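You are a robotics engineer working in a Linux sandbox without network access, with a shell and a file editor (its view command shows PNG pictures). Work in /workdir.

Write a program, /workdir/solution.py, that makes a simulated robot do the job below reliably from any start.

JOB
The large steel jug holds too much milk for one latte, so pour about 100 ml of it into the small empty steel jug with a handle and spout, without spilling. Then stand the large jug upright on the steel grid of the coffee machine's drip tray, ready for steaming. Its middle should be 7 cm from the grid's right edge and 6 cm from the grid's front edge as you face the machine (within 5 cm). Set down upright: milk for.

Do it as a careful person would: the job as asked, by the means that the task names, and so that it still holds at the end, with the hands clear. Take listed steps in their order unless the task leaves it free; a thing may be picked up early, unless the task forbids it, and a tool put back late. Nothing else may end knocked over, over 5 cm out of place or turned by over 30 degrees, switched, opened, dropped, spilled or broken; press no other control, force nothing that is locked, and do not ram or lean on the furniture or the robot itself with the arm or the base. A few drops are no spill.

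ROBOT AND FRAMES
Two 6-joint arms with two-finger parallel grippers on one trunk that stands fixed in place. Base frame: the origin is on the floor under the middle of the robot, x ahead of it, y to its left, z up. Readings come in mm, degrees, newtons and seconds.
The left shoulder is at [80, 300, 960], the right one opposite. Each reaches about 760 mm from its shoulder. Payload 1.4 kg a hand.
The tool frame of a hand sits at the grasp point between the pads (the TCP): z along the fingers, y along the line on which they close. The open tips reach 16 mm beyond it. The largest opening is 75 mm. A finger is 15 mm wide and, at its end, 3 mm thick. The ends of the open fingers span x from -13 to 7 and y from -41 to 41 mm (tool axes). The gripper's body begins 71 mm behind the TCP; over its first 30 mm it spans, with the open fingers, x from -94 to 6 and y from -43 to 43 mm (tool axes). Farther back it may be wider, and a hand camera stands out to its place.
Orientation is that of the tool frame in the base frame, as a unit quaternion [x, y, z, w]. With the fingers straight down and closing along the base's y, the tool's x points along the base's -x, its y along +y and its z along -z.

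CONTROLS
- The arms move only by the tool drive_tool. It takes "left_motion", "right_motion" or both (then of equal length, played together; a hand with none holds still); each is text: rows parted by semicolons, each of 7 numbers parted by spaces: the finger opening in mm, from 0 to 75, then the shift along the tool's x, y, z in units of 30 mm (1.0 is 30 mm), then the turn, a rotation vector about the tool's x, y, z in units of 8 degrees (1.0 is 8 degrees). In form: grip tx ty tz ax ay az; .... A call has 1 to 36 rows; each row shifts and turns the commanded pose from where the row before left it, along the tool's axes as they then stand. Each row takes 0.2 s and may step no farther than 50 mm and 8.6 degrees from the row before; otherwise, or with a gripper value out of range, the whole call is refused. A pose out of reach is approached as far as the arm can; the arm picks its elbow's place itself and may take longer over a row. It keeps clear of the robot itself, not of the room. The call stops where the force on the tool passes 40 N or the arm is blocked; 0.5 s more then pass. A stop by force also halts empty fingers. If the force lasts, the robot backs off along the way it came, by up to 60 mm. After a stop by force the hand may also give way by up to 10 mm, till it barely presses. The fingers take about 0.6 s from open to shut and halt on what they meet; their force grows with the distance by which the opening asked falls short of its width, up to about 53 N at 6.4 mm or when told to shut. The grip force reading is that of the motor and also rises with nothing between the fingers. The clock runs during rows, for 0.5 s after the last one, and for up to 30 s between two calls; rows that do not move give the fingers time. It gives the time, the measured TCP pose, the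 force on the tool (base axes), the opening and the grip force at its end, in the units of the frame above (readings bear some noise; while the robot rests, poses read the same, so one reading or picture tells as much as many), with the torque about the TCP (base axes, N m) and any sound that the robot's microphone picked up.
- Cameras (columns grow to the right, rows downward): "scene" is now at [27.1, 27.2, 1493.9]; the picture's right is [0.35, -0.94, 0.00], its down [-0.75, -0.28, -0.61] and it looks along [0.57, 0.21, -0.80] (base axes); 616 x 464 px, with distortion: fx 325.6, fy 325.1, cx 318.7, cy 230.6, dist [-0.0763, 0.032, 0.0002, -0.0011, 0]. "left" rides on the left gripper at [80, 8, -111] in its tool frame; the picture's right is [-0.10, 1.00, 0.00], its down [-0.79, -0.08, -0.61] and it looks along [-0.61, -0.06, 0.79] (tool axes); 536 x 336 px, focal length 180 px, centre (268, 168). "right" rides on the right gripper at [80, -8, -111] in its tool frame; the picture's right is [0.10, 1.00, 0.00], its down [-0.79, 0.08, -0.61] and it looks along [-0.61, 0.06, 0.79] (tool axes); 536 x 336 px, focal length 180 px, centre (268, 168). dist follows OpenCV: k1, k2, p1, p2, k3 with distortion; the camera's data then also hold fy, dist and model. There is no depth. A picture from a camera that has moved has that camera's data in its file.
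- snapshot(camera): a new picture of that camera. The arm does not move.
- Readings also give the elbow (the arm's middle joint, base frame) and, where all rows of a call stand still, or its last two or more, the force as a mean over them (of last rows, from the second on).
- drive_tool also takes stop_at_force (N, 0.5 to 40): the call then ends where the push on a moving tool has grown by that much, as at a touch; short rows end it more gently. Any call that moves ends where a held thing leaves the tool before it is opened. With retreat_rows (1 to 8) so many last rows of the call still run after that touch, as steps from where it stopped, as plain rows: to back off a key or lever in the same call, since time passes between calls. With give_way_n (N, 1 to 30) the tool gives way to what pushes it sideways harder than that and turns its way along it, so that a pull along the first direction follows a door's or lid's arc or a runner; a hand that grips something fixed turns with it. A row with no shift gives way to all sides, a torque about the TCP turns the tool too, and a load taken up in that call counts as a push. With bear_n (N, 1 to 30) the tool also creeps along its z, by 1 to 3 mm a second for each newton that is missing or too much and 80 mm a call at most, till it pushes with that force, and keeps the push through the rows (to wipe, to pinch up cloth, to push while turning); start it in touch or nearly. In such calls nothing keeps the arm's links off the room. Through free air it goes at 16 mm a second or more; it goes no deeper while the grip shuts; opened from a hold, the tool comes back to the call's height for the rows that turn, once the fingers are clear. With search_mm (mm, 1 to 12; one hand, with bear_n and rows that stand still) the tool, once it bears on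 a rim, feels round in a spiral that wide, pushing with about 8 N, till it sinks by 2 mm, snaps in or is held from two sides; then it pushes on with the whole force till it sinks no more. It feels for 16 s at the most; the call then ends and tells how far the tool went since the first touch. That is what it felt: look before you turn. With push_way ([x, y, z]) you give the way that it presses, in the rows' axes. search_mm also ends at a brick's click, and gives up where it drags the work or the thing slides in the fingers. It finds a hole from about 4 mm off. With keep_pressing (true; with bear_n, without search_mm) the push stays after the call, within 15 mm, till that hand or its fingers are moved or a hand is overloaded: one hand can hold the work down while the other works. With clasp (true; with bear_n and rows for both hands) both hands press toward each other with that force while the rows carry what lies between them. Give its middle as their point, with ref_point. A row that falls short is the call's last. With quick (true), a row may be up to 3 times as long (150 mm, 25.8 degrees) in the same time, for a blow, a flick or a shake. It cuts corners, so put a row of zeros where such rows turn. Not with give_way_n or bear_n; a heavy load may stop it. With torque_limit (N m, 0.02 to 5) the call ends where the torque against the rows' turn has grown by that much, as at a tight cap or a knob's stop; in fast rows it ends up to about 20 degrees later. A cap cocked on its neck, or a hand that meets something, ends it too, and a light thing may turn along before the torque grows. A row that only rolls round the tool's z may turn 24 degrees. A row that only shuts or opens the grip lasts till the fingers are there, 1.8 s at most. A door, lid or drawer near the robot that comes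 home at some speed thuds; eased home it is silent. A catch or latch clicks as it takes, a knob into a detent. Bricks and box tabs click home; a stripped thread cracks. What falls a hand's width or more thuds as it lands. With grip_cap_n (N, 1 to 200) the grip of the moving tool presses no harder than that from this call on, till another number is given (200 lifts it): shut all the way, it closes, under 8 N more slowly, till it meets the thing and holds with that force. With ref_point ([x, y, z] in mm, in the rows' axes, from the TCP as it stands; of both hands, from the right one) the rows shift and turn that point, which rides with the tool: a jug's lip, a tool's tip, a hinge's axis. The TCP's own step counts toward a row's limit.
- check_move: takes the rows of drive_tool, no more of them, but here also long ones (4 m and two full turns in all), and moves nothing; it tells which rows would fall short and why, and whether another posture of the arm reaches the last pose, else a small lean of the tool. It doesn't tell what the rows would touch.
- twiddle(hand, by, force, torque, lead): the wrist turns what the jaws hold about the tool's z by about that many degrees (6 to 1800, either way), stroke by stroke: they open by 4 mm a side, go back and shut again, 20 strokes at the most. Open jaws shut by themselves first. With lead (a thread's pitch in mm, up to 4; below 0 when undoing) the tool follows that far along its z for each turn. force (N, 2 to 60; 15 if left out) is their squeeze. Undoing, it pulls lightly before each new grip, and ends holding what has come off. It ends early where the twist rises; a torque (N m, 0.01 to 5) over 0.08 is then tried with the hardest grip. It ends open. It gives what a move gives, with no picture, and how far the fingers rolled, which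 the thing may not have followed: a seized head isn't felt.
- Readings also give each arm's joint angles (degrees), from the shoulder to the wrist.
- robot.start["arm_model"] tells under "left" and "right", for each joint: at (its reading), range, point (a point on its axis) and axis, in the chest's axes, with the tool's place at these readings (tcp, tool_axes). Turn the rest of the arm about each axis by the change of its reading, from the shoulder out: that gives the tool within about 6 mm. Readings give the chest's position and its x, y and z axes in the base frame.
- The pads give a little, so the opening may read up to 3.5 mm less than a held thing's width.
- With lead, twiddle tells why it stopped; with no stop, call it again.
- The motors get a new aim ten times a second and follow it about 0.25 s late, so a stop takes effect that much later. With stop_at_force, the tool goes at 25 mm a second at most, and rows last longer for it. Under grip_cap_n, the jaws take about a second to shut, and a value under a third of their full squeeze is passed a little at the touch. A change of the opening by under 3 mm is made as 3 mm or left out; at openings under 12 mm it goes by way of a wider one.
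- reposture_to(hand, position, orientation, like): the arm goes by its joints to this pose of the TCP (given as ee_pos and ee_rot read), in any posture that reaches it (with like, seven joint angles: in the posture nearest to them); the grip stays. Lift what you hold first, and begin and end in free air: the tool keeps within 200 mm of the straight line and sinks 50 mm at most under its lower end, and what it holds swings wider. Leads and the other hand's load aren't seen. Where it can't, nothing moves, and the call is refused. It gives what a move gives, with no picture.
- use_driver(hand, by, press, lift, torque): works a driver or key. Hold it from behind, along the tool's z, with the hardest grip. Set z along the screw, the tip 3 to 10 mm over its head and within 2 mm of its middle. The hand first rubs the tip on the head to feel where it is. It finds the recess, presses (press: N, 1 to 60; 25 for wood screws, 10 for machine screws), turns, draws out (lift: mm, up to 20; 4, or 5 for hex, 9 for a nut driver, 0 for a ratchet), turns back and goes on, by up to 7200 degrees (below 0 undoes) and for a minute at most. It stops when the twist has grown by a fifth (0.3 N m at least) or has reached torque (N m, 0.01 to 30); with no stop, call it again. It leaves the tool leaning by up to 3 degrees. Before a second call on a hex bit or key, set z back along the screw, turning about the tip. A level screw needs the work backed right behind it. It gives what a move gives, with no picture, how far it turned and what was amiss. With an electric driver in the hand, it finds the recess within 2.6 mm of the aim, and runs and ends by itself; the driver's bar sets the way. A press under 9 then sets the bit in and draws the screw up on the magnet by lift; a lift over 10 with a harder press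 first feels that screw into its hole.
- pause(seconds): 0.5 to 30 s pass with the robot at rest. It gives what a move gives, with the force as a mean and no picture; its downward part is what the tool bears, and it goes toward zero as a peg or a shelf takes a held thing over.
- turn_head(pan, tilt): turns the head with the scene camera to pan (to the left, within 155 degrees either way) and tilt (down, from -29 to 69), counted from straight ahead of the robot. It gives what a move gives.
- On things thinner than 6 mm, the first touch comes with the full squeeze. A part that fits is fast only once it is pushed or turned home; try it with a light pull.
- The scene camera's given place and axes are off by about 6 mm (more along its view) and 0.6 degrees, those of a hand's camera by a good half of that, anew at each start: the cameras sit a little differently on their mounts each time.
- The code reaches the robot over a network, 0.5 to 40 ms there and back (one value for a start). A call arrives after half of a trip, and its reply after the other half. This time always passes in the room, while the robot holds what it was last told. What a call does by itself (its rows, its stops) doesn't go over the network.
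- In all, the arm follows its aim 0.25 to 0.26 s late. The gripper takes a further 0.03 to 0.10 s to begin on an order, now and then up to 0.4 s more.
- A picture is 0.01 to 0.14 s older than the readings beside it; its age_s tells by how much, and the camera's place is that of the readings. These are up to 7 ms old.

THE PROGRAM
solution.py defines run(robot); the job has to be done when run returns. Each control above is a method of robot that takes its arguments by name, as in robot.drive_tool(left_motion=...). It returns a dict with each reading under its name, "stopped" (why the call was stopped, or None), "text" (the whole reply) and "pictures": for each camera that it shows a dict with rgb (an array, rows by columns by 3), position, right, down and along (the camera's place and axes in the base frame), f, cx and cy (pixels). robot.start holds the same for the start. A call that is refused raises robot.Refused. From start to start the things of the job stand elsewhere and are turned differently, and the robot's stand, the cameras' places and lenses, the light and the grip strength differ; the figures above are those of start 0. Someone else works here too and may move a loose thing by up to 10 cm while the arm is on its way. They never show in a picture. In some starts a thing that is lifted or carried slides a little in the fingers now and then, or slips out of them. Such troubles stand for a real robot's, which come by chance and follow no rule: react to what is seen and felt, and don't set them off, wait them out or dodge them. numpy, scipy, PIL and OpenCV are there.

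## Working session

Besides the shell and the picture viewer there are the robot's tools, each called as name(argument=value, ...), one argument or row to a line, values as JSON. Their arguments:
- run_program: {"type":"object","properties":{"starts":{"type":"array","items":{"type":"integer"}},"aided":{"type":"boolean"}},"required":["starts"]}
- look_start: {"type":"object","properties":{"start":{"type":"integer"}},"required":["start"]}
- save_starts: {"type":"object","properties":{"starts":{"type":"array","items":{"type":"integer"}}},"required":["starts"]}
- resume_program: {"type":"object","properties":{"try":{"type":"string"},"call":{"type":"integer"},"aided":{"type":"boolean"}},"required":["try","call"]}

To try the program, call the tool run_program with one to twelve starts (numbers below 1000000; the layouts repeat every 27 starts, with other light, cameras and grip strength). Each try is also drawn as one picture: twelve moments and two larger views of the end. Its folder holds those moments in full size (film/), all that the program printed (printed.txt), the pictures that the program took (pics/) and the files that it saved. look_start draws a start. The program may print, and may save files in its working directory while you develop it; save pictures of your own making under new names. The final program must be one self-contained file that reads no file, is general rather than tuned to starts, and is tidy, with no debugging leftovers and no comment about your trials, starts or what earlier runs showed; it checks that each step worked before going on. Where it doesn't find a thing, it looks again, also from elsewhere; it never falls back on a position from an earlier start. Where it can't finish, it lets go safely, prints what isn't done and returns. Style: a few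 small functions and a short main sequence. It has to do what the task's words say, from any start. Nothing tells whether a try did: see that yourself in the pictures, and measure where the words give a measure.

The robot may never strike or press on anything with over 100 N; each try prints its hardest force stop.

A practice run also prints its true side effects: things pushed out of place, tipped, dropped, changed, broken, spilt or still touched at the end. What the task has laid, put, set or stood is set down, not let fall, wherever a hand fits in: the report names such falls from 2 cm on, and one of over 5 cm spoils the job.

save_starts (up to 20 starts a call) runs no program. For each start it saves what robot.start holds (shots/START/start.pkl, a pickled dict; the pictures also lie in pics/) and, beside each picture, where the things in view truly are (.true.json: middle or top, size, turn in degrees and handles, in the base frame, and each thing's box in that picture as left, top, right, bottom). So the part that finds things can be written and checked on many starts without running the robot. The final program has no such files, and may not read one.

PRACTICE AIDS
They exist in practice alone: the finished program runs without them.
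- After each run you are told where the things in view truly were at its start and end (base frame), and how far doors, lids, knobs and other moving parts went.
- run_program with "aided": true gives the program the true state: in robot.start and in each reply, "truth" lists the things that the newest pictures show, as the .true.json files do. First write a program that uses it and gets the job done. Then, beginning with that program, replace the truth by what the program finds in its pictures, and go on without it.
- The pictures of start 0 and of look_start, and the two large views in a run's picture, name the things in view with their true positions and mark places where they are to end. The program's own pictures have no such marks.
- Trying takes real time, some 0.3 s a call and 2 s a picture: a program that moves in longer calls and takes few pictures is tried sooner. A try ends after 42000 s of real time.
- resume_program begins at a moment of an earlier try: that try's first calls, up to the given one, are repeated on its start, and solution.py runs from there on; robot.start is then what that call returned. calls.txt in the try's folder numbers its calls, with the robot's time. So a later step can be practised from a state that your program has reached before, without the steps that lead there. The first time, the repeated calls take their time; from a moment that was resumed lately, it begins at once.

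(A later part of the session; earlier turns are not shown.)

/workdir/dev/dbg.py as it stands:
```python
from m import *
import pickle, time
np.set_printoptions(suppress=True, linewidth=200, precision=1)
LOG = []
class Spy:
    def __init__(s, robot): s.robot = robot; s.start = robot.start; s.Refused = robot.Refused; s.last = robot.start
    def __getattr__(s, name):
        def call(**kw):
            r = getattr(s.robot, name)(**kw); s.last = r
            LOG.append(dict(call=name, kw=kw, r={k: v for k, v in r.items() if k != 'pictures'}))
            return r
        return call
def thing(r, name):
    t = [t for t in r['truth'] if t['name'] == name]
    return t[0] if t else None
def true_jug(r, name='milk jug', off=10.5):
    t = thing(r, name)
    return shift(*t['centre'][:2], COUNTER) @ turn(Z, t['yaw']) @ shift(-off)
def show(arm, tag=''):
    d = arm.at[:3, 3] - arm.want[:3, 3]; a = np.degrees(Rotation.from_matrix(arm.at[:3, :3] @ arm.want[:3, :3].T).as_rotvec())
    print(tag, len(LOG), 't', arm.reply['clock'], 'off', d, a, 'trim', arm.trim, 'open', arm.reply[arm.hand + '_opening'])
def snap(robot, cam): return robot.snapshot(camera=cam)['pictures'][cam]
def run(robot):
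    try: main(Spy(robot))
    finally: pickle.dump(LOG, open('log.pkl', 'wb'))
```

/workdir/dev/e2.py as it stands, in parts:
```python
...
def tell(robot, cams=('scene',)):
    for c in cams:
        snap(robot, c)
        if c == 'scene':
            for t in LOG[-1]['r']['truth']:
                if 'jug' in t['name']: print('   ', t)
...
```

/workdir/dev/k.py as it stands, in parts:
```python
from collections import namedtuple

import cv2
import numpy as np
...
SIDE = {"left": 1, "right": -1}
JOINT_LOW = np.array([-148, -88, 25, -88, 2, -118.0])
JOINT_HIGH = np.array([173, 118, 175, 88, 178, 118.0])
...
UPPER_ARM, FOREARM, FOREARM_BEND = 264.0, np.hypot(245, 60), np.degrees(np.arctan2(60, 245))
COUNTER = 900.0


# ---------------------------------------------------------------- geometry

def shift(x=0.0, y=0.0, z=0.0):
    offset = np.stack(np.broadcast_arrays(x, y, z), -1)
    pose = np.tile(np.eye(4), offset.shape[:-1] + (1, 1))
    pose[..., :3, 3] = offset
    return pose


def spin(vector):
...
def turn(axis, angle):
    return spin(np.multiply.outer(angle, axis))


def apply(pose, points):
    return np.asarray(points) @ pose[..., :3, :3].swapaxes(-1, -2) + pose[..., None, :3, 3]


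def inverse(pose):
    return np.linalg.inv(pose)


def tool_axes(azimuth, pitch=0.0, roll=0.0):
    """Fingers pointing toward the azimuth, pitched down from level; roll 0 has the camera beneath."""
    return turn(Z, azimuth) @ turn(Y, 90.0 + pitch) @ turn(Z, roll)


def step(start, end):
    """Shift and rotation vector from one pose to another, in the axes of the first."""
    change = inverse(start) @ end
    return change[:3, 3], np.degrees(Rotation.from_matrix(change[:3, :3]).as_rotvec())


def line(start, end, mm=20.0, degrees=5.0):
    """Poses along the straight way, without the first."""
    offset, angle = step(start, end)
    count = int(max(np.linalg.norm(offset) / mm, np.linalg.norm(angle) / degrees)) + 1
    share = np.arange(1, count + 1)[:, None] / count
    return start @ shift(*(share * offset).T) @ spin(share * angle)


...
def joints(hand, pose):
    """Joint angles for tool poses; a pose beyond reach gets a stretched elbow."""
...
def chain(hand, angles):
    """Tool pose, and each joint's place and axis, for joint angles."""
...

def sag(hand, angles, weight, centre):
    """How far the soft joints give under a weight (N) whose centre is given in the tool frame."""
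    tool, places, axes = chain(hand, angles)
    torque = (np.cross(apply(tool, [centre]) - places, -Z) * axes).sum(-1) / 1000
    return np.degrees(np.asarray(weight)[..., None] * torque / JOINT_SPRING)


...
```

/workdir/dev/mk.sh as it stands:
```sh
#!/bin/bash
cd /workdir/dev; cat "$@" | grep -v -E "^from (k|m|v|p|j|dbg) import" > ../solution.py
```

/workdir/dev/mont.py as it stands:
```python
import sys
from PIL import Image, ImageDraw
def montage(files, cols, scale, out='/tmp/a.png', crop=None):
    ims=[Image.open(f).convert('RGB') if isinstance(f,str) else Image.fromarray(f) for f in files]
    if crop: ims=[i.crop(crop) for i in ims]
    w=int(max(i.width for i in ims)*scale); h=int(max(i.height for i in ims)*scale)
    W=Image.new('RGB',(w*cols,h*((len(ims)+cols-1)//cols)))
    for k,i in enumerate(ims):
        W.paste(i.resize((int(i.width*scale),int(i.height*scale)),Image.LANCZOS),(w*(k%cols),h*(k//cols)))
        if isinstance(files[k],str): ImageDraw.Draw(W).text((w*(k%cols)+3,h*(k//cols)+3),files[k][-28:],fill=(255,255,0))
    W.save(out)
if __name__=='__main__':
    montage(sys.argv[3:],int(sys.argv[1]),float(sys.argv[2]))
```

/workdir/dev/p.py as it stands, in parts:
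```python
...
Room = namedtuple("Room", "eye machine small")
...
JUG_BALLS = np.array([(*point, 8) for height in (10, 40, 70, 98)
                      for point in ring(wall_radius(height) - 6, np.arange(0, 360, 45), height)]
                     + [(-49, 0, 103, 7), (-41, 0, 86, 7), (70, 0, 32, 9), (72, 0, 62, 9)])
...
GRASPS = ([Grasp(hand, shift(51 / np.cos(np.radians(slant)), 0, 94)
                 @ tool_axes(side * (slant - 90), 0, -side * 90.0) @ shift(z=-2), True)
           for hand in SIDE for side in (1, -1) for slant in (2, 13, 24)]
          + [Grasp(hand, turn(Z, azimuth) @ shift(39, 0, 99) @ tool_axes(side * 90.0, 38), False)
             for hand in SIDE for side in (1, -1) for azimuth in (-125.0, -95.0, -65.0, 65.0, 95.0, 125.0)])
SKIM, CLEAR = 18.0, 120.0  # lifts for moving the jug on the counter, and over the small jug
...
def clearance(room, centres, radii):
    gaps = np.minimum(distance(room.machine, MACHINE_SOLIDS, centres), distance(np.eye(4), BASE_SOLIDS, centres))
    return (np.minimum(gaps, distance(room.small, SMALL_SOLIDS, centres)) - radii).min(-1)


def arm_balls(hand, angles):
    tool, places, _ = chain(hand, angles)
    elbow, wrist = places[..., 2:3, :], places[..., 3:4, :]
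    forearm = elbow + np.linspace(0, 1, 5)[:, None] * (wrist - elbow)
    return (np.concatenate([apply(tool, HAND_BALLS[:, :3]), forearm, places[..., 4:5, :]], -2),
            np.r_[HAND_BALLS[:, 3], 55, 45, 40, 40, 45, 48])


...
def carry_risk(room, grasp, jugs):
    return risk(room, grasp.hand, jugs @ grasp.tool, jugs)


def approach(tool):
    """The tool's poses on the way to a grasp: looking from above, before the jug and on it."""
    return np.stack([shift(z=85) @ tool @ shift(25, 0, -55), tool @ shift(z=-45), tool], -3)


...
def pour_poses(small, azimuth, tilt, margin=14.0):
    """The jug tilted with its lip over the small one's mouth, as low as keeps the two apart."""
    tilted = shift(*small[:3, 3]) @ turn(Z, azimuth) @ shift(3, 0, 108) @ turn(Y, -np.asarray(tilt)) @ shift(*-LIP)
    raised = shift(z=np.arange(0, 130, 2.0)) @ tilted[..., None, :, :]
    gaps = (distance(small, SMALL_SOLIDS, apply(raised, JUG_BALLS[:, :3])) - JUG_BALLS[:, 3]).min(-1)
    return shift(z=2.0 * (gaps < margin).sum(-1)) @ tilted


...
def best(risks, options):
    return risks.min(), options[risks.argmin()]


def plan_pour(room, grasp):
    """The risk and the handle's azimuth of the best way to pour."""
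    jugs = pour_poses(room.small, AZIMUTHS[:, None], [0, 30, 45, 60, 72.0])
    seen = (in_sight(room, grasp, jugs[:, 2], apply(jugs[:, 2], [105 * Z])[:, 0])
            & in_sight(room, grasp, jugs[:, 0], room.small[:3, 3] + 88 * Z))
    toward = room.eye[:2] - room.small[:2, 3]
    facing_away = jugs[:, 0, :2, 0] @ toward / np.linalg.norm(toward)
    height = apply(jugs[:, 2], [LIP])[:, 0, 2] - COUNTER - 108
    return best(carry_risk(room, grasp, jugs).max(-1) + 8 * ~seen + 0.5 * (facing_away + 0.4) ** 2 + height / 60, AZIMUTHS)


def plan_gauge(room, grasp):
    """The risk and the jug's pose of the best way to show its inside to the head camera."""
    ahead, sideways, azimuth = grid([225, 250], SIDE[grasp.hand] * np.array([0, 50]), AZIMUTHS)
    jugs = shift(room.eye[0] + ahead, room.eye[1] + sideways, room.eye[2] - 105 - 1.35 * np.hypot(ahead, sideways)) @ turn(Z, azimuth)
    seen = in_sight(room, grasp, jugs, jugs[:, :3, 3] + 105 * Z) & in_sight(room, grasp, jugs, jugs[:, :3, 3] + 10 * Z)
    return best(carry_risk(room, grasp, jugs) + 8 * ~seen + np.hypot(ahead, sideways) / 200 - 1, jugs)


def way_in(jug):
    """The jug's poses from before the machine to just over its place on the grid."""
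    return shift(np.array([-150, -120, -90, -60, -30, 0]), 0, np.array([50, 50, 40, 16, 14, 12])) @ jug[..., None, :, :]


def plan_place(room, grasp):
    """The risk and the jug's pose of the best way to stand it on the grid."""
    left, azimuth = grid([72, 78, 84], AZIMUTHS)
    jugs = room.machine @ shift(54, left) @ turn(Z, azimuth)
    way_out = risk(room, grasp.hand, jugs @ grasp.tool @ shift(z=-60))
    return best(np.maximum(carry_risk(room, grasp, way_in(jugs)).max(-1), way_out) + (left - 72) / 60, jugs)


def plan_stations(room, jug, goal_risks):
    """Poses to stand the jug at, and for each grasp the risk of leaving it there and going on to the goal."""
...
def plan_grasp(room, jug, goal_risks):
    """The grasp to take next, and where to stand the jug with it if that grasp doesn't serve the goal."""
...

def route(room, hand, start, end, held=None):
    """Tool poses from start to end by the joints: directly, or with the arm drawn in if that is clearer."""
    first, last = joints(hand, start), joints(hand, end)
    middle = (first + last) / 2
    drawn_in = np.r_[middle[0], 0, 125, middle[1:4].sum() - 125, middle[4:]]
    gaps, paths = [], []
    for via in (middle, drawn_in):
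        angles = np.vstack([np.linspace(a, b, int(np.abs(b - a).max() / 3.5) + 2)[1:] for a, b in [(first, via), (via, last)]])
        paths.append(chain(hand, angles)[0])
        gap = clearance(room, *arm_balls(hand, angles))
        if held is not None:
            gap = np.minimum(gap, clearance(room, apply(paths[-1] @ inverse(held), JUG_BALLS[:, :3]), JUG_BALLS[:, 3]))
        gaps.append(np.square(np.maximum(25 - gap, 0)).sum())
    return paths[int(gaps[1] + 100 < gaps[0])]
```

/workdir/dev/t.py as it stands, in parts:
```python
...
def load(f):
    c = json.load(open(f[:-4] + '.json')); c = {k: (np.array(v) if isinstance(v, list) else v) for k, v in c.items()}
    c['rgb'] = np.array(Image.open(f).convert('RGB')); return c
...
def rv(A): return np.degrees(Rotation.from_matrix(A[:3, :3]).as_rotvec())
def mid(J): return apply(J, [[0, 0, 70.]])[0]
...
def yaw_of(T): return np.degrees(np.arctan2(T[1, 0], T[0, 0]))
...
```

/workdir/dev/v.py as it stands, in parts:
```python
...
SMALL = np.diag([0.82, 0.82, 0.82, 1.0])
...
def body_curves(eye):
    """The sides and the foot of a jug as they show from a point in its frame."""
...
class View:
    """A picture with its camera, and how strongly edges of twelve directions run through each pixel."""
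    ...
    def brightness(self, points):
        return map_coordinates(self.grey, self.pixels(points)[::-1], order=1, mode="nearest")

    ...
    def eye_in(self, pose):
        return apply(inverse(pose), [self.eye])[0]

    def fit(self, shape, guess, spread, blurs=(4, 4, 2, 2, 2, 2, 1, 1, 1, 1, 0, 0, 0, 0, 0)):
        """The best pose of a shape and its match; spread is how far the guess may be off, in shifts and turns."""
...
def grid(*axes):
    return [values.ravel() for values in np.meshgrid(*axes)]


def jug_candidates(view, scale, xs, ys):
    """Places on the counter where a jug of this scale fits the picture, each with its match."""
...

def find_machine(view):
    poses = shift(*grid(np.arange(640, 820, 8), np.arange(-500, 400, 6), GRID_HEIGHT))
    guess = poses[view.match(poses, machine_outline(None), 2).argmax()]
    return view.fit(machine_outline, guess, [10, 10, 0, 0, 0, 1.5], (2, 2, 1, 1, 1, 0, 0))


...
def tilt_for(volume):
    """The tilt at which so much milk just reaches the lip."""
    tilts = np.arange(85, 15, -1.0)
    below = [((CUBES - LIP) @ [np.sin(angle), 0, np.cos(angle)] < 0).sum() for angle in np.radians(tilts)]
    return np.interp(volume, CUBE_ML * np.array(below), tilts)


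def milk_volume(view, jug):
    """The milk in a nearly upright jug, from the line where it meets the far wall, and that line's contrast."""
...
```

```bash
cd /workdir/dev && python - <<'E'
p=open('p.py').read()
p=p.replace("+ 8 * ~seen + 0.5","+ np.where(seen, 0, np.inf) + 0.5").replace("+ 8 * ~seen + np.hypot","+ np.where(seen, 0, np.inf) + np.hypot")
open('p.py','w').write(p)
v=open('v.py').read()
a=v.index('def find_machine')
v=v[:a]+'''def find_jugs(view, machine, scales):
    """The pose and match of each jug; no two may be the same thing, and a jug's steel mirrors the counter."""
    xs, ys = np.arange(350, machine[0, 3] - 45, 5), np.arange(-500, 500, 5)
    counter = np.median(view.brightness(np.stack(grid(xs[::5], ys[::5], COUNTER), -1)))

    def rated(pose, match):
        wall = np.mean(view.brightness(apply(pose, np.vstack(body_curves(view.eye_in(pose))[:2]) * [0.8, 0.8, 0.7])))
        return pose, match - 0.2 * max(counter - wall - 0.35, 0)

    choices = product(*([rated(*found) for found in jug_candidates(view, scale, xs, ys)] for scale in scales))
    apart = [choice for choice in choices
             if all(np.linalg.norm(a[0][:2, 3] - b[0][:2, 3]) > 70 for a, b in combinations(choice, 2))]
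    return max(apart, key=lambda choice: sum(match for _, match in choice))


'''+v[a:]
open('v.py','w').write(v)
k=open('k.py').read()
k=k.replace("from collections import namedtuple\n","from collections import namedtuple\nfrom itertools import combinations, product\n")
open('k.py','w').write(k)
E
cat > m.py <<'E'
from p import *


# ---------------------------------------------------------------- moving

class Setback(Exception):
    """A step did not work; the robot has to draw back and look again."""


class Arm:
    """Drives one arm to wanted poses, aiming off by what its soft joints give."""

    def __init__(self, robot, hand):
        self.robot, self.hand, self.reply = robot, hand, robot.start
        self.aim = self.want = self.at
        self.trim = np.zeros(6)
        self.opening, self.weight, self.centre = OPEN, 0.0, np.zeros(3)
        self.way_out = []  # the poses that lead back into free air

    @property
    def at(self):
        pose = shift(*self.reply[self.hand + "_ee_pos"])
        pose[:3, :3] = Rotation.from_quat(self.reply[self.hand + "_ee_rot"]).as_matrix()
        return pose

    @property
    def holding(self):
        return self.opening == 0 and 1.0 < self.reply[self.hand + "_opening"] < 12

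    def follow(self, poses, weight=None, rest=2):
        """Goes through the poses, a row each, while the borne weight changes to the one given."""
        weights = np.linspace(self.weight, self.weight if weight is None else weight, len(poses) + 1)[1:]
        angles = joints(self.hand, np.array(poses))
        angles = angles - sag(self.hand, angles, weights, self.centre) + self.trim
        aims = [self.aim]
        for aim in chain(self.hand, np.clip(angles, JOINT_LOW + 1, JOINT_HIGH - 1))[0]:
            aims += list(line(aims[-1], aim, 45, 8.2))
        aims += [aims[-1]] * rest
        self.want, self.weight = poses[-1], weights[-1]
        for first in range(1, len(aims), 36):
            self.send(aims[first:first + 36])

    def send(self, aims):
        rows = []
        for aim in aims:
            offset, angle = step(self.aim, aim)
            rows.append(" ".join(f"{value:.5f}" for value in [self.opening, *offset / 30, *angle / 8]))
            self.aim = aim
        self.reply = self.robot.drive_tool(**{self.hand + "_motion": ";".join(rows)})
        trouble = self.reply["stopped"] or next((key for key in self.reply if "out of reach" in key), None)
        if trouble or self.weight and not self.holding:
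            self.want, self.trim, self.weight = self.at, np.zeros(6), self.weight * self.holding
            angles = joints(self.hand, self.want)
            self.aim = chain(self.hand, angles - sag(self.hand, angles, self.weight, self.centre))[0]
            raise Setback(f"the {self.hand} arm stopped: {trouble or 'the jug left its fingers'}")

    def go(self, pose, mm=15.0, degrees=4.0, **options):
        self.follow(line(self.want, pose, mm, degrees), **options)

    def settle(self, mm=2.5):
        """Trims the aim until the readings agree with the wanted pose."""
        for _ in range(4):
            offset, angle = step(self.at, self.want)
            if np.linalg.norm(offset) < mm and np.linalg.norm(angle) < mm / 2:
                return
            error = joints(self.hand, self.want) - joints(self.hand, self.at)
            self.trim = np.clip(self.trim + 0.8 * error, -3, 3)
            self.follow([self.want], rest=1)

    def grip(self, opening):
        self.opening = opening
        self.follow([self.want], rest=4)

    def release(self):
        self.weight = 0.0
        self.grip(OPEN)
        back = self.at @ shift(z=-55)
        self.way_out = [back, shift(z=50) @ back @ shift(z=-30)]
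        self.want, self.trim = self.at, joints(self.hand, self.aim) - joints(self.hand, self.at)

    def leave(self):
        while self.way_out:
            self.go(self.way_out.pop(0), rest=0)
        self.trim = np.zeros(6)


class Hold:
    """The jug in a hand: turns wanted poses of the jug into poses of the tool, as pictures correct them."""

    def __init__(self, arm, grasp, jug):
        self.arm, self.grasp, self.tool, self.offset = arm, grasp, grasp.tool.copy(), np.zeros(3)
        self.believe(jug)
        self.offset[2] = (jug @ self.tool)[2, 3] - arm.at[2, 3]
        arm.centre = apply(inverse(self.tool), [(3, 0, 40)])[0]

    @property
    def jug(self):
        return shift(*self.offset) @ self.arm.at @ inverse(self.tool)

    def tools(self, jugs):
        return shift(*-self.offset) @ jugs @ self.tool

    def believe(self, jug):
        """Takes over a seen pose, but not its height, which one camera can't tell."""
        self.tool[:3, :3] = (inverse(jug) @ self.arm.at)[:3, :3]
        self.offset[:2] = (jug @ self.tool)[:2, 3] - self.arm.at[:2, 3]

    def find(self, view, spread):
        jug, match = view.fit(bare_jug_outline, self.jug, spread)
        if match < HELD_MATCH:
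            raise Setback("the jug isn't seen in the hand")
        return jug
E
cat > j.py <<'E'
from m import *


# ---------------------------------------------------------------- the job

class Job:
    def __init__(self, robot):
        self.robot, self.arms = robot, {hand: Arm(robot, hand) for hand in SIDE}
        self.room = self.jug = self.hold = self.first_volume = self.volume = self.target = None
        self.small_match = 0.0

    @property
    def poured(self):
        return 0.0 if self.volume is None else self.first_volume - self.volume

    @property
    def weight(self):
        return EMPTY_WEIGHT + 0.0101 * (self.volume or USUAL_FILL)

    def view(self, camera="scene"):
        return View(self.robot.snapshot(camera=camera)["pictures"][camera])

    def travel(self, arm, tool):
        held = self.hold.tool if self.hold and self.hold.arm is arm else None
        arm.leave()
        arm.follow(route(self.room, arm.hand, arm.want, tool, held))

    def clear_view(self):
        """Swings both arms out to the sides; a held jug stays upright."""
        for arm in self.arms.values():
            if self.hold and self.hold.arm is arm and not arm.holding:
                self.hold = None
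            if arm.opening == 0 and not (self.hold and self.hold.arm is arm):
                arm.release()
            aside = np.array([-62, -25, 125, 45, 90, 0.0])
            if arm.holding:
                upright = joints(arm.hand, self.hold.tools(turn(Z, azimuth_of(self.hold.jug)) + 0))
                tool = shift(z=0)
            tool = aside_pose(arm.hand, self.hold.tool if arm.holding else None)
            if np.linalg.norm(step(arm.want, tool)[0]) > 1:
                self.travel(arm, tool)
E
cat > j.py <<'E'
from m import *


# ---------------------------------------------------------------- the job

class Job:
    """The robot's arms and what it has found out so far."""

    def __init__(self, robot):
        self.robot, self.arms = robot, {hand: Arm(robot, hand) for hand in SIDE}
        self.room = self.jug = self.hold = self.first_volume = self.volume = self.target = None

    @property
    def poured(self):
        return 0.0 if self.volume is None else self.first_volume - self.volume

    def view(self, camera="scene"):
        return View(self.robot.snapshot(camera=camera)["pictures"][camera])


def weight_of(volume):
    return EMPTY_WEIGHT + 0.0101 * (volume or USUAL_FILL)


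def travel(job, arm, tool):
    arm.leave()
    arm.follow(route(job.room, arm.hand, arm.want, tool, job.hold.tool if arm.holding else None))


def clear_view(job):
    """Swings both arms out to the sides; a jug that is still held stays upright."""
    if job.hold and not job.hold.arm.holding:
        job.hold = None
    for arm in job.arms.values():
        if arm.opening == 0 and not (job.hold and job.hold.arm is arm):
            arm.release()
        tool = shift(225, 535 * SIDE[arm.hand], 1130) @ tool_axes(55 * SIDE[arm.hand], 55)
        if arm.holding:
            heading = azimuth_of(job.hold.tool[:, 2])
            tool = shift(260, 600 * SIDE[arm.hand], 1150) @ turn(Z, 55 * SIDE[arm.hand] - heading) @ unshifted(job.hold.tool)
        if not np.allclose(arm.want, tool, atol=0.1):
            travel(job, arm, tool)


def survey(job):
    """Finds the machine and the jugs that stand on the counter, turning the head until it sees them."""
    clear_view(job)
    for pan, tilt in HEAD_POSES:
        job.robot.turn_head(pan=pan, tilt=tilt)
        job.robot.pause(seconds=0.5)
        view = job.view()
        machine, machine_match = find_machine(view)
        jugs = find_jugs(view, machine, [SMALL] if job.hold else [SMALL, np.eye(4)])
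        if min(machine_match, *(match for _, match in jugs)) > STANDING_MATCH:
            job.room = Room(view.eye, machine, jugs[0][0] @ inverse(SMALL))
            job.jug = None if job.hold else jugs[1][0]
            return
    raise Setback("the two jugs and the coffee machine aren't all in sight")


def pick_up(job, grasp):
    """Homes in on the jug with the hand's camera, pinches it and lifts it just off the counter."""
    arm, seen = job.arms[grasp.hand], job.jug
    look = approach(seen @ grasp.tool)[0]
    travel(job, arm, look)
    for stage, spread, limit in [(1, [16, 16, 8, 3, 3, 5], 50), (2, [3, 3, 3, 2, 2, 2], 12)]:
        arm.settle()
        found, match = job.view(arm.hand).fit(jug_outline, seen, spread)
        if match < CLOSE_MATCH or np.linalg.norm(step(seen @ grasp.tool, found @ grasp.tool)[0]) > limit:
            raise Setback("the jug isn't where it stood")
        seen = found
        poses = approach(seen @ grasp.tool)
        arm.way_out = [poses[1], look] if stage == 2 else [look]
        arm.go(poses[stage], mm=15 if stage == 1 else 7)
    arm.settle()
    arm.grip(0)
    if not arm.holding:
        raise Setback("the fingers missed the jug")
    job.hold = Hold(arm, grasp, job.jug)
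    arm.way_out = [shift(z=CLEAR if grasp.by_handle else 50) @ arm.at]
    arm.go(shift(z=SKIM) @ arm.at, mm=2, weight=weight_of(job.volume))
    arm.settle(5)


def set_down(job, place):
    """Lowers the jug from just above a place until that bears it, and lets go."""
    hold, arm = job.hold, job.hold.arm
    arm.settle(4)
    arm.go(hold.tools(shift(z=3) @ place), mm=3)
    arm.follow(line(arm.want, hold.tools(shift(z=-1) @ place), mm=0.4), weight=0.0)
    if hold.jug[2, 3] < place[2, 3] - 28:
        arm.go(hold.tools(shift(z=SKIM) @ place), mm=2, weight=weight_of(job.volume))
        raise Setback("nothing bears the jug there")
    job.hold = None
    arm.release()


def stand_aside(job, goal_risks):
    """Stands the carried jug on the counter where another grasp can take it on."""
    hold = job.hold
    stations, onward = plan_stations(job.room, job.room.small, goal_risks)
    lowering = carry_risk(job.room, hold.grasp, shift(z=CLEAR if hold.grasp.by_handle else 50) @ stations)
    risk_left, station = best(onward[grasp_index(hold.grasp)] + lowering, stations)
    if risk_left == np.inf:
        raise Setback("there is no free place for the jug")
    above = hold.tools(shift(z=CLEAR if hold.grasp.by_handle else 50) @ station)
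    travel(job, hold.arm, above)
    hold.arm.way_out = [above]
    hold.arm.go(hold.tools(shift(z=SKIM) @ station))
    set_down(job, station)


def grasp_index(grasp):
    return next(index for index, other in enumerate(GRASPS) if other is grasp)


def take_hold(job, goal_risk):
    """Gets the jug into a grasp that serves a goal, turning it on the counter first where need be."""
    for _ in range(6):
        goal_risks = [goal_risk(job.room, grasp) if grasp.by_handle else np.inf for grasp in GRASPS]
        if job.hold and goal_risks[grasp_index(job.hold.grasp)] < np.inf:
            return
        if job.hold:
            stand_aside(job, goal_risks)
        else:
            risk_ahead, grasp, station = plan_grasp(job.room, job.jug, goal_risks)
            if risk_ahead == np.inf:
                raise Setback("no hand can get at the jug")
            pick_up(job, grasp)
            if station is None:
                return
            arm = job.hold.arm
            arm.way_out = []
            arm.follow(joint_path(arm.hand, [arm.want, job.hold.tools(shift(z=SKIM) @ station)]))
            arm.way_out = [shift(z=50) @ arm.want]
            set_down(job, station)
        survey(job)
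    raise Setback("the jug didn't come into the right grasp")


def pour_risk(room, grasp):
    return plan_pour(room, grasp)[0] + plan_gauge(room, grasp)[0] + min(place_risk(room, grasp), 6)


def place_risk(room, grasp):
    return plan_place(room, grasp)[0]


def gauge(job):
    """Shows the jug to the head camera and reads how much milk it holds; gives the jug's pose."""
    hold = job.hold
    travel(job, hold.arm, hold.tools(plan_gauge(job.room, hold.grasp)[1]))
    hold.arm.settle(5)
    job.robot.pause(seconds=1.0)
    view = job.view()
    jug = hold.find(view, [14, 14, 8, 2.5, 2.5, 5])
    volume, contrast = milk_volume(view, jug)
    if contrast < MILK_CONTRAST:
        raise Setback("the milk's level can't be made out")
    job.volume, job.first_volume = volume, job.first_volume or volume
    hold.arm.weight = weight_of(volume)
    return jug


def aim_at_small(job):
    """Checks that the small jug still stands where it did, and corrects the held jug's place by the same picture."""
    job.hold.arm.settle(4)
    view = job.view()
    small, match = view.fit(jug_outline, job.room.small @ SMALL, [5, 5, 0, 0, 0, 4], (2, 1, 1, 1, 0, 0, 0))
    if match < STANDING_MATCH - 0.05 or np.linalg.norm(small[:2, 3] - job.room.small[:2, 3]) > 10:
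        raise Setback("the small jug isn't where it stood")
    job.hold.believe(job.hold.find(view, [10, 10, 1.5, 1.5, 0, 4]))


def tip(job, ready, steepest, volume_after):
    """Tilts the jug over the small one, first to just short of pouring, and back; gives the tilt reached."""
    hold, arm = job.hold, job.hold.arm
    azimuth = plan_pour(job.room, hold.grasp)[1]

    def tools(first, last, per_row, margin):
        tilts = np.linspace(first, last, int(abs(last - first) / per_row) + 2)
        return hold.tools(pour_poses(job.room.small, azimuth, tilts, margin))

    travel(job, arm, tools(0, 0, 1, 32)[0])
    aim_at_small(job)
    arm.way_out = [arm.want]
    arm.follow(tools(0, ready, 2.5, 28))
    aim_at_small(job)
    arm.go(tools(ready, ready, 1, 14)[0], mm=5)
    arm.settle(4)
    arm.follow(tools(ready, steepest, 0.8, 14), weight=weight_of(volume_after), rest=POUR_ROWS)
    reached = np.degrees(np.arccos(hold.jug[2, 2]))
    arm.follow(np.vstack([tools(steepest, ready, 3, 14), tools(ready, 0, 3.5, 28)]))
    arm.way_out = []
    return reached


def pour(job):
    """Pours in rounds and reads the level after each; the first falls short on purpose and shows how the jug pours."""
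    job.hold.believe(gauge(job))
    lead, share = POUR_LEAD, 0.7
    for _ in range(5):
        if job.poured > PORTION - SHORTFALL:
            return
        volume_after = job.volume - share * (PORTION - job.poured)
        ready = tilt_for(job.volume) + min(lead - POUR_LEAD, 0) - 5
        reached = tip(job, ready, tilt_for(volume_after) + lead, volume_after)
        gauge(job)
        lead, share = reached - tilt_for(job.volume), 1.0
        print(f"poured {job.poured:.0f} ml so far")
    if job.poured < PORTION - SHORTFALL:
        raise Setback("the milk doesn't run")


def stand_on_grid(job):
    hold, arm = job.hold, job.hold.arm
    job.target = plan_place(job.room, hold.grasp)[1]
    way = way_in(job.target)
    travel(job, arm, hold.tools(shift(z=25) @ way[0]))
    for before in (shift(z=25) @ way[0], way[1]):
        arm.go(hold.tools(before))
        arm.settle(4)
        hold.believe(hold.find(job.view(), [10, 10, 1.5, 1.5, 1.5, 4]))
    arm.go(hold.tools(way[1]))
    arm.way_out = list(hold.tools(way[[3, 1]]))
    arm.follow(np.vstack([line(a, b, mm=8) for a, b in zip(hold.tools(way[1:]), hold.tools(way[2:]))]))
    set_down(job, job.target)
    arm.way_out.append(shift(-70, 0, 20) @ arm.way_out[-1])


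def stands_on_grid(job):
    clear_view(job)
    jug, match = job.view().fit(jug_outline, job.target, [10, 10, 0, 0, 0, 6])
    off = apply(inverse(job.room.machine), [jug[:3, 3]])[0, :2] - GOAL
    return match > STANDING_MATCH - 0.05 and np.linalg.norm(off) < 45


def give_up(job):
    try:
        clear_view(job)
        if job.hold:
            stand_aside(job, np.zeros(len(GRASPS)))
            clear_view(job)
    except Setback as problem:
        print("Can't clear the hands:", problem)
    if job.poured < PORTION - SHORTFALL:
        print(f"Not done: only about {job.poured:.0f} of {PORTION:.0f} ml are poured.")
    print("Not done: the large jug isn't seen standing on the grid.")


def run(robot):
    job = Job(robot)
    for _ in range(ATTEMPTS):
        try:
            survey(job)
            if job.poured < PORTION - SHORTFALL:
                take_hold(job, pour_risk)
                pour(job)
            take_hold(job, place_risk)
            stand_on_grid(job)
            if stands_on_grid(job):
                print(f"Done: about {job.poured:.0f} ml are poured, and the large jug stands on the grid.")
                return
            break
        except Setback as problem:
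            print("Looking again:", problem)
    give_up(job)
E
python - <<'E'
k=open('k.py').read()
k=k.replace("COUNTER = 900.0\n",'''COUNTER = 900.0

PORTION, SHORTFALL = 100.0, 8.0  # ml
GOAL = np.array([60.0, 70.0])  # from the grid's front edge and from its right edge
EMPTY_WEIGHT, USUAL_FILL = 1.7, 270.0  # N, ml
POUR_LEAD = 6.0  # a running stream needs this much more tilt than brings the milk to the lip
POUR_ROWS = 14  # rows of rest at the steepest tilt
OPEN = 42.0
HEAD_POSES = [(5, 45), (-15, 48), (22, 48), (5, 38)]
STANDING_MATCH, HELD_MATCH, CLOSE_MATCH, MILK_CONTRAST = 0.27, 0.27, 0.25, 0.02
ATTEMPTS = 8
''')
k=k.replace('''def tool_axes(''','''def unshifted(pose):
    return shift(*-pose[:3, 3]) @ pose


def azimuth_of(vector):
    return np.degrees(np.arctan2(vector[1], vector[0]))


def tool_axes(''')
k=k.replace('''def sag(''','''def joint_path(hand, poses):
    """Tool poses through some others by the shortest way of the joints, without the first."""
    angles = joints(hand, np.array(poses))
    legs = [np.linspace(a, b, int(np.abs(b - a).max() / 3.5) + 2)[1:] for a, b in zip(angles, angles[1:])]
    return chain(hand, np.vstack(legs))[0]


def sag(''')
open('k.py','w').write(k)
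p=open('p.py').read()
a=p.index('def route')
p=p[:a]+'''def route(room, hand, start, end, held):
    """Tool poses from start to end: directly, or with the arm drawn in on the way if that is clearer."""
    middle = joints(hand, np.array([start, end])).mean(0)
    drawn_in = chain(hand, np.r_[middle[0], 0, 125, middle[1:4].sum() - 125, middle[4:]])[0]

    def crowding(tools):
        gap = clearance(room, *arm_balls(hand, joints(hand, tools)))
        if held is not None:
            gap = np.minimum(gap, clearance(room, apply(tools @ inverse(held), JUG_BALLS[:, :3]), JUG_BALLS[:, 3]))
        return np.square(np.maximum(25 - gap, 0)).sum()

    direct, around = joint_path(hand, [start, end]), joint_path(hand, [start, drawn_in, end])
    return around if room and crowding(around) + 100 < crowding(direct) else direct
'''
open('p.py','w').write(p)
E
cat > spy.py <<'E'


import pickle, time
np.set_printoptions(suppress=True, linewidth=200, precision=1)
LOG = []
class Spy:
    def __init__(s, robot): s.robot = robot; s.start = robot.start; s.Refused = robot.Refused
    def __getattr__(s, name):
        def call(**kw):
            r = getattr(s.robot, name)(**kw)
            LOG.append(dict(call=name, kw=kw, r={k: v for k, v in r.items() if k != 'pictures'}))
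            return r
        return call
def _wrap(owner, name, what):
    f = owner[name] if isinstance(owner, dict) else getattr(owner, name)
    def g(*a, **k):
        LOG.append(dict(call='>' + name)); out = f(*a, **k); LOG.append(dict(call='<' + name, **what(a, out))); return out
    if isinstance(owner, dict): owner[name] = g
    else: setattr(owner, name, g)
_wrap(View, 'fit', lambda a, o: dict(shape=a[1].__name__, guess=a[2], spread=a[3], pose=o[0], match=o[1]))
_wrap(globals(), 'milk_volume', lambda a, o: dict(jug=a[1], out=o))
_wrap(globals(), 'find_jugs', lambda a, o: dict(machine=a[1], out=o))
_wrap(globals(), 'plan_grasp', lambda a, o: dict(risk=o[0], grasp=o[1] and grasp_index(o[1]), station=o[2]))
_wrap(globals(), 'tip', lambda a, o: dict(args=a[1:], reached=o, small=a[0].room.small))
for _n in ('pick_up', 'set_down', 'stand_on_grid', 'stand_aside'): _wrap(globals(), _n, lambda a, o: dict(target=a[0].target, tool=a[0].hold and a[0].hold.tool.copy(), offset=a[0].hold and a[0].hold.offset.copy()))
_run = run
def run(robot):
    try: _run(Spy(robot))
    finally: pickle.dump(LOG, open('log.pkl', 'wb'))
E
./mk.sh k.py v.py p.py m.py j.py spy.py; cd ..; python -c "import solution"
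```

```text
(no output)
```

run_program(
  starts=[22,3],
  aided=true,
)

```text
start 22: the program ran to its end; ended at 228 s after 99 calls; force stops 0; side effects: milk jug tipped; spilled 156 ml or g; something was spilt; picture: runs/008_start22/film.png
truly, at the start (base frame, mm): milk jug middle [571.0, 6.0, 955.0], turned 68.0 degrees; small milk jug middle [483.0, 317.0, 945.0], turned 11.0 degrees; brewing spot top [792.0, 122.0, 961.0], turned -90.0 degrees; top coffee cabinet drawer middle [555.0, 100.0, 771.0], slid to 0.0 (shut 0.0, open 475.0)
truly, at the end (base frame, mm): milk jug middle [583.0, 47.0, 955.0], turned 147.0 degrees; small milk jug middle [483.0, 317.0, 945.0], turned 11.0 degrees; brewing spot top [793.0, 122.0, 961.0], turned -90.0 degrees
truly, parts that move: top coffee cabinet drawer slides from 0 (shut) to 475 (open) mm: 0 at the start, 0 to 0 on the way, 0 at the end; steam wand turns from 0 (shut) to 45 (open) degrees: -0 at the start, -0 to -0 on the way, -0 at the end; two-cup button slides from 0 (shut) to 2 (open) mm: -0 at the start, -0 to -0 on the way, -0 at the end; one-cup button slides from 0 (shut) to 2 (open) mm: -0 at the start, -0 to -0 on the way, -0 at the end; program button slides from 0 (shut) to 2 (open) mm: -0 at the start, -0 to -0 on the way, -0 at the end; dose dial turns from 0 (shut) to 60 (open) degrees: 60 at the start, 60 to 60 on the way, 60 at the end; grind button slides from 0 (shut) to 2 (open) mm: -0 at the start, -0 to -0 on the way, -0 at the end; steam dial turns from 0 (shut) to 60 (open) degrees: 0 at the start, 0 to 0 on the way, 0 at the end
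poured 54 ml so far
poured 86 ml so far
poured 84 ml so far
poured 106 ml so far
Looking again: the jug isn't seen in the hand
Not done: the large jug isn't seen standing on the grid.

start 3: the program ran to its end; ended at 301 s after 159 calls; force stops 0; side effects: none; picture: runs/008_start3/film.png
truly, at the start (base frame, mm): milk jug middle [576.0, -39.0, 955.0], turned 131.0 degrees; small milk jug middle [416.0, 138.0, 945.0], turned -48.0 degrees; brewing spot top [792.0, 122.0, 961.0], turned -90.0 degrees; top coffee cabinet drawer middle [555.0, 100.0, 771.0], slid to 0.0 (shut 0.0, open 475.0)
truly, at the end (base frame, mm): milk jug middle [786.0, 159.0, 1016.0], turned 114.0 degrees; small milk jug middle [416.0, 138.0, 945.0], turned -48.0 degrees; brewing spot top [792.0, 122.0, 961.0], turned -90.0 degrees
truly, parts that move: top coffee cabinet drawer slides from 0 (shut) to 475 (open) mm: 0 at the start, 0 to 0 on the way, 0 at the end; steam wand turns from 0 (shut) to 45 (open) degrees: -0 at the start, -0 to -0 on the way, -0 at the end; two-cup button slides from 0 (shut) to 2 (open) mm: -0 at the start, -0 to -0 on the way, -0 at the end; one-cup button slides from 0 (shut) to 2 (open) mm: -0 at the start, -0 to -0 on the way, -0 at the end; steam dial turns from 0 (shut) to 60 (open) degrees: 0 at the start, 0 to 0 on the way, 0 at the end; program button slides from 0 (shut) to 2 (open) mm: -0 at the start, -0 to -0 on the way, -0 at the end; dose dial turns from 0 (shut) to 60 (open) degrees: 60 at the start, 60 to 60 on the way, 60 at the end; grind button slides from 0 (shut) to 2 (open) mm: -0 at the start, -0 to -0 on the way, -0 at the end
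Looking again: the fingers missed the jug
poured 104 ml so far
Looking again: the jug isn't seen in the hand
Looking again: the left arm stopped: left hand out of reach, approached as far as the arm can
Looking again: the two jugs and the coffee machine aren't all in sight
Looking again: the jug isn't where it stood
Looking again: no hand can get at the jug
Looking again: the jug isn't where it stood
Looking again: the jug isn't where it stood
Not done: the large jug isn't seen standing on the grid.
```

```bash
cd /workdir/dev && cat > lg.py <<'E'
from t import *
import sys
def events(run):
    L=pickle.load(open(run+'/log.pkl','rb')); fs=sorted(f for f in glob.glob(run+'/pics/*.png') if not os.path.basename(f).startswith('000')); k=-1; last=None; inside=0; tr=None
    for e in L:
        c=e['call']
        if c=='snapshot': k+=1; tr=e['r'].get('truth')
        elif 'r' in e and 'left_ee_pos' in e['r']: last=e['r']
        if c=='>find_jugs': inside=1
        if c=='<find_jugs': inside=0
        if inside: continue
        yield e,(fs[k] if k>=0 else None),last,tr
def tj(tr,name='milk jug'):
    t=[t for t in tr or [] if t['name']==name]
    return f"true {t[0]['centre']} {t[0]['yaw']} {t[0]['tilt']}" if t else ''
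def cen(J): return f"{apply(J,[[10.5,0,55]])[0].round()} {yaw_of(J):.0f} {np.degrees(np.arccos(min(1,J[2,2]/np.linalg.norm(J[:3,2])))):.1f}"
if __name__=='__main__':
  for run in sys.argv[1:]:
    print('==',run)
    for e,f,m,tr in events('../runs/'+run):
        c=e['call']; n=f and os.path.basename(f)[:5]
        if c=='<fit' and e['shape']!='machine_outline': print(n,e['shape'][:4],f"m {e['match']:.2f} d",(mid(e['pose'])-mid(e['guess'])).round(),rv(inverse(e['guess'])@e['pose']).round(),cen(e['pose']),tj(tr) if e['shape'][0]=='b' else '')
        if c=='<find_jugs': print(n,'survey',[f'{cen(J)} m {s:.2f}' for J,s in e['out']],tj(tr))
        if c=='<milk_volume': print(n,'MILK %.0f %.3f'%e['out'])
        if c=='<plan_grasp': print('plan %.1f'%e['risk'],e['grasp'],e['station'] is not None and cen(e['station']))
        if c=='<tip': print('tip',np.round(e['args'],1),'reached %.1f'%e['reached'])
        if c in('>set_down','>stand_on_grid','>stand_aside'): print(c)
        if c=='drive_tool':
            r=e['r']; h=[k for k in e['kw'] if 'motion' in k][0][:-7]
            if r['stopped'] or any('reach' in k or 'sound' in k for k in r): print('STOP',r['clock'],r['stopped'],[(k,r[k]) for k in r if 'reach' in k or 'sound' in k],r[h+'_ee_pos'],r[h+'_joint angles'])
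            rows=e['kw'][h+'_motion'].split(';')
            if len(rows)==5 and rows[0][:3]=='0.0': print('shut',r[h+'_opening'],r[h+'_finger_force'])
E
python lg.py 008_start22 008_start3
```

```text
== 008_start22
006_s survey ['[484. 314. 945.] 13 0.0 m 0.40', '[579.  -1. 955.] 68 0.0 m 0.42'] true [571.0, 6.0, 955.0] 68.0 0
plan 2.5 0 False
011_l jug_ m 0.39 d [  7.  11. -12.] [ 3. -0. -1.] [585.  10. 943.] 66 3.2 
016_l jug_ m 0.31 d [-1. -0.  0.] [-0.  1.  1.] [584.  10. 943.] 67 2.9 
shut 2.8 53.4
027_s bare m 0.54 d [ -1.   1. -10.] [ 0. -2. -0.] [ 274.   11. 1144.] 23 1.8 true [272.0, 16.0, 1146.0] 22.0 4
027_s MILK 282 0.112
031_s jug_ m 0.37 d [ 3. -2.  0.] [ 0.  0. -3.] [488. 312. 945.] 10 0.0 
031_s bare m 0.43 d [0. 7. 0.] [-0.  0. -0.] [ 468.  387. 1076.] 96 0.5 true [464.0, 391.0, 1075.0] 95.0 2
035_s jug_ m 0.38 d [4. 1. 0.] [0. 0. 2.] [488. 315. 945.] 14 0.0 
035_s bare m 0.48 d [2. 6. 1.] [1. 0. 2.] [ 469.  406. 1055.] 99 39.2 true [465.0, 409.0, 1055.0] 97.0 38
tip [ 39.4  56.7 211.5] reached 56.3
047_s bare m 0.53 d [ -2. -13.  -7.] [-1.  1. -1.] [ 271.   -2. 1141.] 23 1.0 true [270.0, 4.0, 1142.0] 21.0 2
047_s MILK 228 0.146
051_s jug_ m 0.34 d [ 4. -0.  0.] [0. 0. 1.] [488. 314. 945.] 13 0.0 
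051_s bare m 0.41 d [-12.  -6.  -0.] [-2. -0. -7.] [ 459.  375. 1075.] 89 1.6 true [456.0, 377.0, 1074.0] 85.0 3
055_s jug_ m 0.35 d [4. 1. 0.] [0. 0. 1.] [488. 315. 945.] 14 0.0 
055_s bare m 0.42 d [1. 2. 0.] [ 1.  0. -1.] [ 469.  402. 1051.] 95 43.8 true [464.0, 407.0, 1052.0] 94.0 42
tip [ 44.3  60.3 181.5] reached 60.1
064_s bare m 0.53 d [-2. -4. -6.] [-1. -1. -7.] [ 273.    9. 1141.] 17 0.4 true [270.0, 15.0, 1142.0] 18.0 2
064_s MILK 195 0.118
067_s jug_ m 0.34 d [ 3. -1.  0.] [ 0.  0. -2.] [488. 313. 945.] 10 0.0 
067_s bare m 0.42 d [-10.  -2.  -0.] [-1. -0. -6.] [ 460.  380. 1078.] 90 1.2 true [457.0, 382.0, 1078.0] 86.0 4
069_s jug_ m 0.33 d [4. 0. 0.] [ 0.  0. -2.] [489. 314. 945.] 11 0.0 
069_s bare m 0.39 d [0. 3. 0.] [1. 0. 1.] [ 467.  405. 1054.] 97 46.4 true [461.0, 408.0, 1056.0] 94.0 45
tip [ 47.1  61.3 181.5] reached 60.9
077_s bare m 0.51 d [  0.   6. -11.] [ -2.   0. -12.] [ 275.   14. 1137.] 12 1.7 true [270.0, 19.0, 1144.0] 10.0 2
077_s MILK 198 0.101
080_s jug_ m 0.34 d [ 3. -1.  0.] [0. 0. 0.] [488. 313. 945.] 13 0.0 
080_s bare m 0.40 d [-12.  -5.  -0.] [-2.  0. -7.] [ 458.  375. 1077.] 89 2.0 true [456.0, 376.0, 1077.0] 82.0 4
082_s jug_ m 0.35 d [5. 3. 0.] [ 0.  0. -6.] [490. 316. 945.] 7 0.0 
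082_s bare m 0.37 d [-0. -1. -0.] [-0.  0. -0.] [ 468.  400. 1052.] 96 46.8 true [463.0, 405.0, 1052.0] 90.0 45
tip [ 46.9  62.3 181.5] reached 61.8
090_s bare m 0.53 d [ 7.  6. -6.] [ 0.  0. -5.] [ 282.   19. 1143.] 19 0.8 true [278.0, 25.0, 1147.0] 18.0 1
090_s MILK 175 0.094
>stand_on_grid
094_s bare m 0.26 d [15. -8.  1.] [ 0. -0. -3.] [ 647.  127. 1095.] 118 0.3 true [629.0, 123.0, 1093.0] 114.0 5
098_s survey ['[475. 317. 945.] 177 0.0 m 0.32'] true [259.0, 563.0, 1125.0] 119.0 2
>stand_on_grid
102_s bare m 0.28 d [15. -5.  0.] [ 1.  0. -4.] [ 648.  130. 1095.] 117 0.6 true [633.0, 130.0, 1093.0] 122.0 5
104_s bare m 0.32 d [ 1. -5.  0.] [-0.  1. -1.] [ 663.  126. 1066.] 120 1.0 true [647.0, 129.0, 1064.0] 125.0 5
>set_down
shut 2.8 53.4
121_s jug_ m 0.21 d [ 3. 32.  0.] [ 0.  0. -9.] [ 787.  167. 1016.] 112 0.0 
== 008_start3
006_s survey ['[426. 140. 945.] -47 0.0 m 0.46', '[589. -40. 955.] 129 0.0 m 0.40'] true [576.0, -39.0, 955.0] 131.0 0
plan 5.8 8 [ 487. -160.  955.] 48 0.0
010_r jug_ m 0.45 d [-9.  5.  8.] [0. 1. 1.] [580. -35. 963.] 130 1.3 
017_r jug_ m 0.40 d [-7.  4. -1.] [ 0. -1. -4.] [574. -31. 962.] 126 0.6 
shut 0.0 38.9
034_s survey ['[426. 140. 945.] -47 0.0 m 0.46', '[630.  24. 955.] 22 0.0 m 0.39'] true [619.0, 22.0, 955.0] 22.0 0
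plan 3.6 1 False
040_l jug_ m 0.38 d [-23.  -5.  17.] [-2. -2.  0.] [608.  18. 972.] 23 2.2 
045_l jug_ m 0.32 d [-7.  8. -0.] [ 1.  0. -1.] [602.  26. 972.] 21 1.7 
shut 2.7 49.8
058_s bare m 0.52 d [-1. -9. -8.] [ 1.  0. -2.] [ 276.   -1. 1143.] 10 1.2 true [264.0, -2.0, 1149.0] 13.0 2
058_s MILK 283 0.150
060_s jug_ m 0.44 d [ 0. -2.  0.] [0. 0. 0.] [427. 138. 945.] -47 0.0 
060_s bare m 0.44 d [-0.  3. -1.] [1. 0. 0.] [ 453.  211. 1074.] 60 1.5 true [447.0, 213.0, 1072.0] 63.0 3
062_s jug_ m 0.45 d [ 0. -1.  0.] [0. 0. 0.] [427. 139. 945.] -47 0.0 
062_s bare m 0.47 d [6. 6. 1.] [ 0. -0. -0.] [ 471.  230. 1053.] 60 38.3 true [461.0, 233.0, 1053.0] 62.0 40
tip [ 39.3  56.5 212.8] reached 55.8
072_s bare m 0.49 d [-16. -18.  -7.] [-1. -1.  3.] [ 260.   -8. 1142.] 15 1.1 true [247.0, -8.0, 1145.0] 15.0 2
072_s MILK 179 0.182
>stand_on_grid
077_s bare m 0.33 d [ -5. -17.  -1.] [-0. -1. -5.] [ 636.  123. 1091.] 103 0.9 true [630.0, 141.0, 1085.0] 110.0 7
shut 2.7 50.0
079_s bare m 0.25 d [  3. -18.  -1.] [ 0. -1. -4.] [ 672.  123. 1064.] 103 1.6 true [663.0, 160.0, 1058.0] 115.0 7
084_s survey ['[427. 140. 945.] -48 0.0 m 0.44'] true [311.0, 575.0, 1085.0] 133.0 2
>stand_on_grid
089_s bare m 0.28 d [  9. -29.   0.] [-1.  1.  3.] [ 648.  109. 1089.] 111 0.3 true [630.0, 157.0, 1083.0] 112.0 7
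092_s bare m 0.32 d [-14.  32.  -1.] [ 0.  2. -1.] [ 658.  169. 1068.] 107 2.1 true [654.0, 184.0, 1062.0] 109.0 7
shut 2.7 50.1
>set_down
shut 2.7 50.0
STOP 162.5 None [('left hand out of reach, approached as far as the arm can', "row 1 (row 1: the arm can't take that pose from this posture; short by 0.0 mm and 4.0 degrees)")] [748.9, 192.6, 1087.1] [17.5, 53.8, 0.0, 61.8, -33.5, 142.2, 82.1]
110_s survey ['[427. 140. 945.] -47 0.0 m 0.43', '[ 645. -298.  955.] 5 0.0 m 0.26'] true [786.0, 159.0, 1016.0] 114.0 0
113_s survey ['[425. 137. 945.] -47 0.0 m 0.44', '[695. 274. 955.] 93 0.0 m 0.26'] true [786.0, 159.0, 1016.0] 114.0 0
116_s survey ['[426. 144. 945.] -49 0.0 m 0.46', '[ 634. -303.  955.] -50 0.0 m 0.26'] true [786.0, 159.0, 1016.0] 114.0 0
119_s survey ['[428. 141. 945.] -48 0.0 m 0.44', '[ 641. -310.  955.] -50 0.0 m 0.26'] true [786.0, 159.0, 1016.0] 114.0 0
122_s survey ['[427. 140. 945.] -49 0.0 m 0.43', '[702. 281. 955.] 105 0.0 m 0.26'] true [786.0, 159.0, 1016.0] 114.0 0
125_s survey ['[425. 137. 945.] -48 0.0 m 0.44', '[ 633. -315.  955.] -48 0.0 m 0.28'] true [786.0, 159.0, 1016.0] 114.0 0
plan 9.9 11 [ 430. -249.  955.] -12 0.0
129_r jug_ m 0.29 d [ 34. -19.  16.] [-5.  8.  2.] [ 665. -333.  970.] -46 9.1 
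132_r jug_ m 0.15 d [1. 0. 1.] [-1. -0.  1.] [ 666. -333.  971.] -46 9.7 
138_s survey ['[427. 140. 945.] -49 0.0 m 0.43', '[ 637. -308.  955.] -49 0.0 m 0.26'] true [786.0, 159.0, 1016.0] 114.0 0
141_s survey ['[426. 137. 945.] -48 0.0 m 0.44', '[696. 275. 955.] 99 0.0 m 0.27'] true [786.0, 159.0, 1016.0] 114.0 0
plan inf None False
144_s survey ['[427. 140. 945.] -47 0.0 m 0.44', '[ 634. -309.  955.] -63 0.0 m 0.26'] true [786.0, 159.0, 1016.0] 114.0 0
147_s survey ['[425. 136. 945.] -48 0.0 m 0.44', '[689. 271. 955.] 87 0.0 m 0.25'] true [786.0, 159.0, 1016.0] 114.0 0
150_s survey ['[426. 144. 945.] -49 0.0 m 0.45', '[ 634. -302.  955.] -51 0.0 m 0.27'] true [786.0, 159.0, 1016.0] 114.0 0
153_s survey ['[428. 141. 945.] -48 0.0 m 0.44', '[ 641. -310.  955.] -50 0.0 m 0.27'] true [786.0, 159.0, 1016.0] 114.0 0
plan 7.1 11 [ 430. -244.  955.] -12 0.0
156_r jug_ m 0.31 d [ 20. -18.  19.] [-6.  7.  4.] [ 658. -327.  972.] -47 9.6 
160_r jug_ m 0.17 d [3. 1. 6.] [-1.  1.  0.] [ 661. -327.  978.] -47 11.4 
165_s survey ['[426. 141. 945.] -48 0.0 m 0.43', '[ 645. -300.  955.] 9 0.0 m 0.26'] true [786.0, 159.0, 1016.0] 114.0 0
168_s survey ['[425. 137. 945.] -48 0.0 m 0.44', '[ 631. -315.  955.] -47 0.0 m 0.27'] true [786.0, 159.0, 1016.0] 114.0 0
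171_s survey ['[426. 144. 945.] -49 0.0 m 0.45', '[ 633. -302.  955.] -48 0.0 m 0.27'] true [786.0, 159.0, 1016.0] 114.0 0
plan 6.3 11 [ 430. -237.  955.] -12 0.0
174_r jug_ m 0.30 d [ 28. -24.  18.] [-6.  7.  0.] [ 659. -326.  972.] -48 9.1 
180_r jug_ m 0.16 d [ 1.  1. -0.] [-2.  0. -1.] [ 659. -326.  972.] -49 10.6 
```

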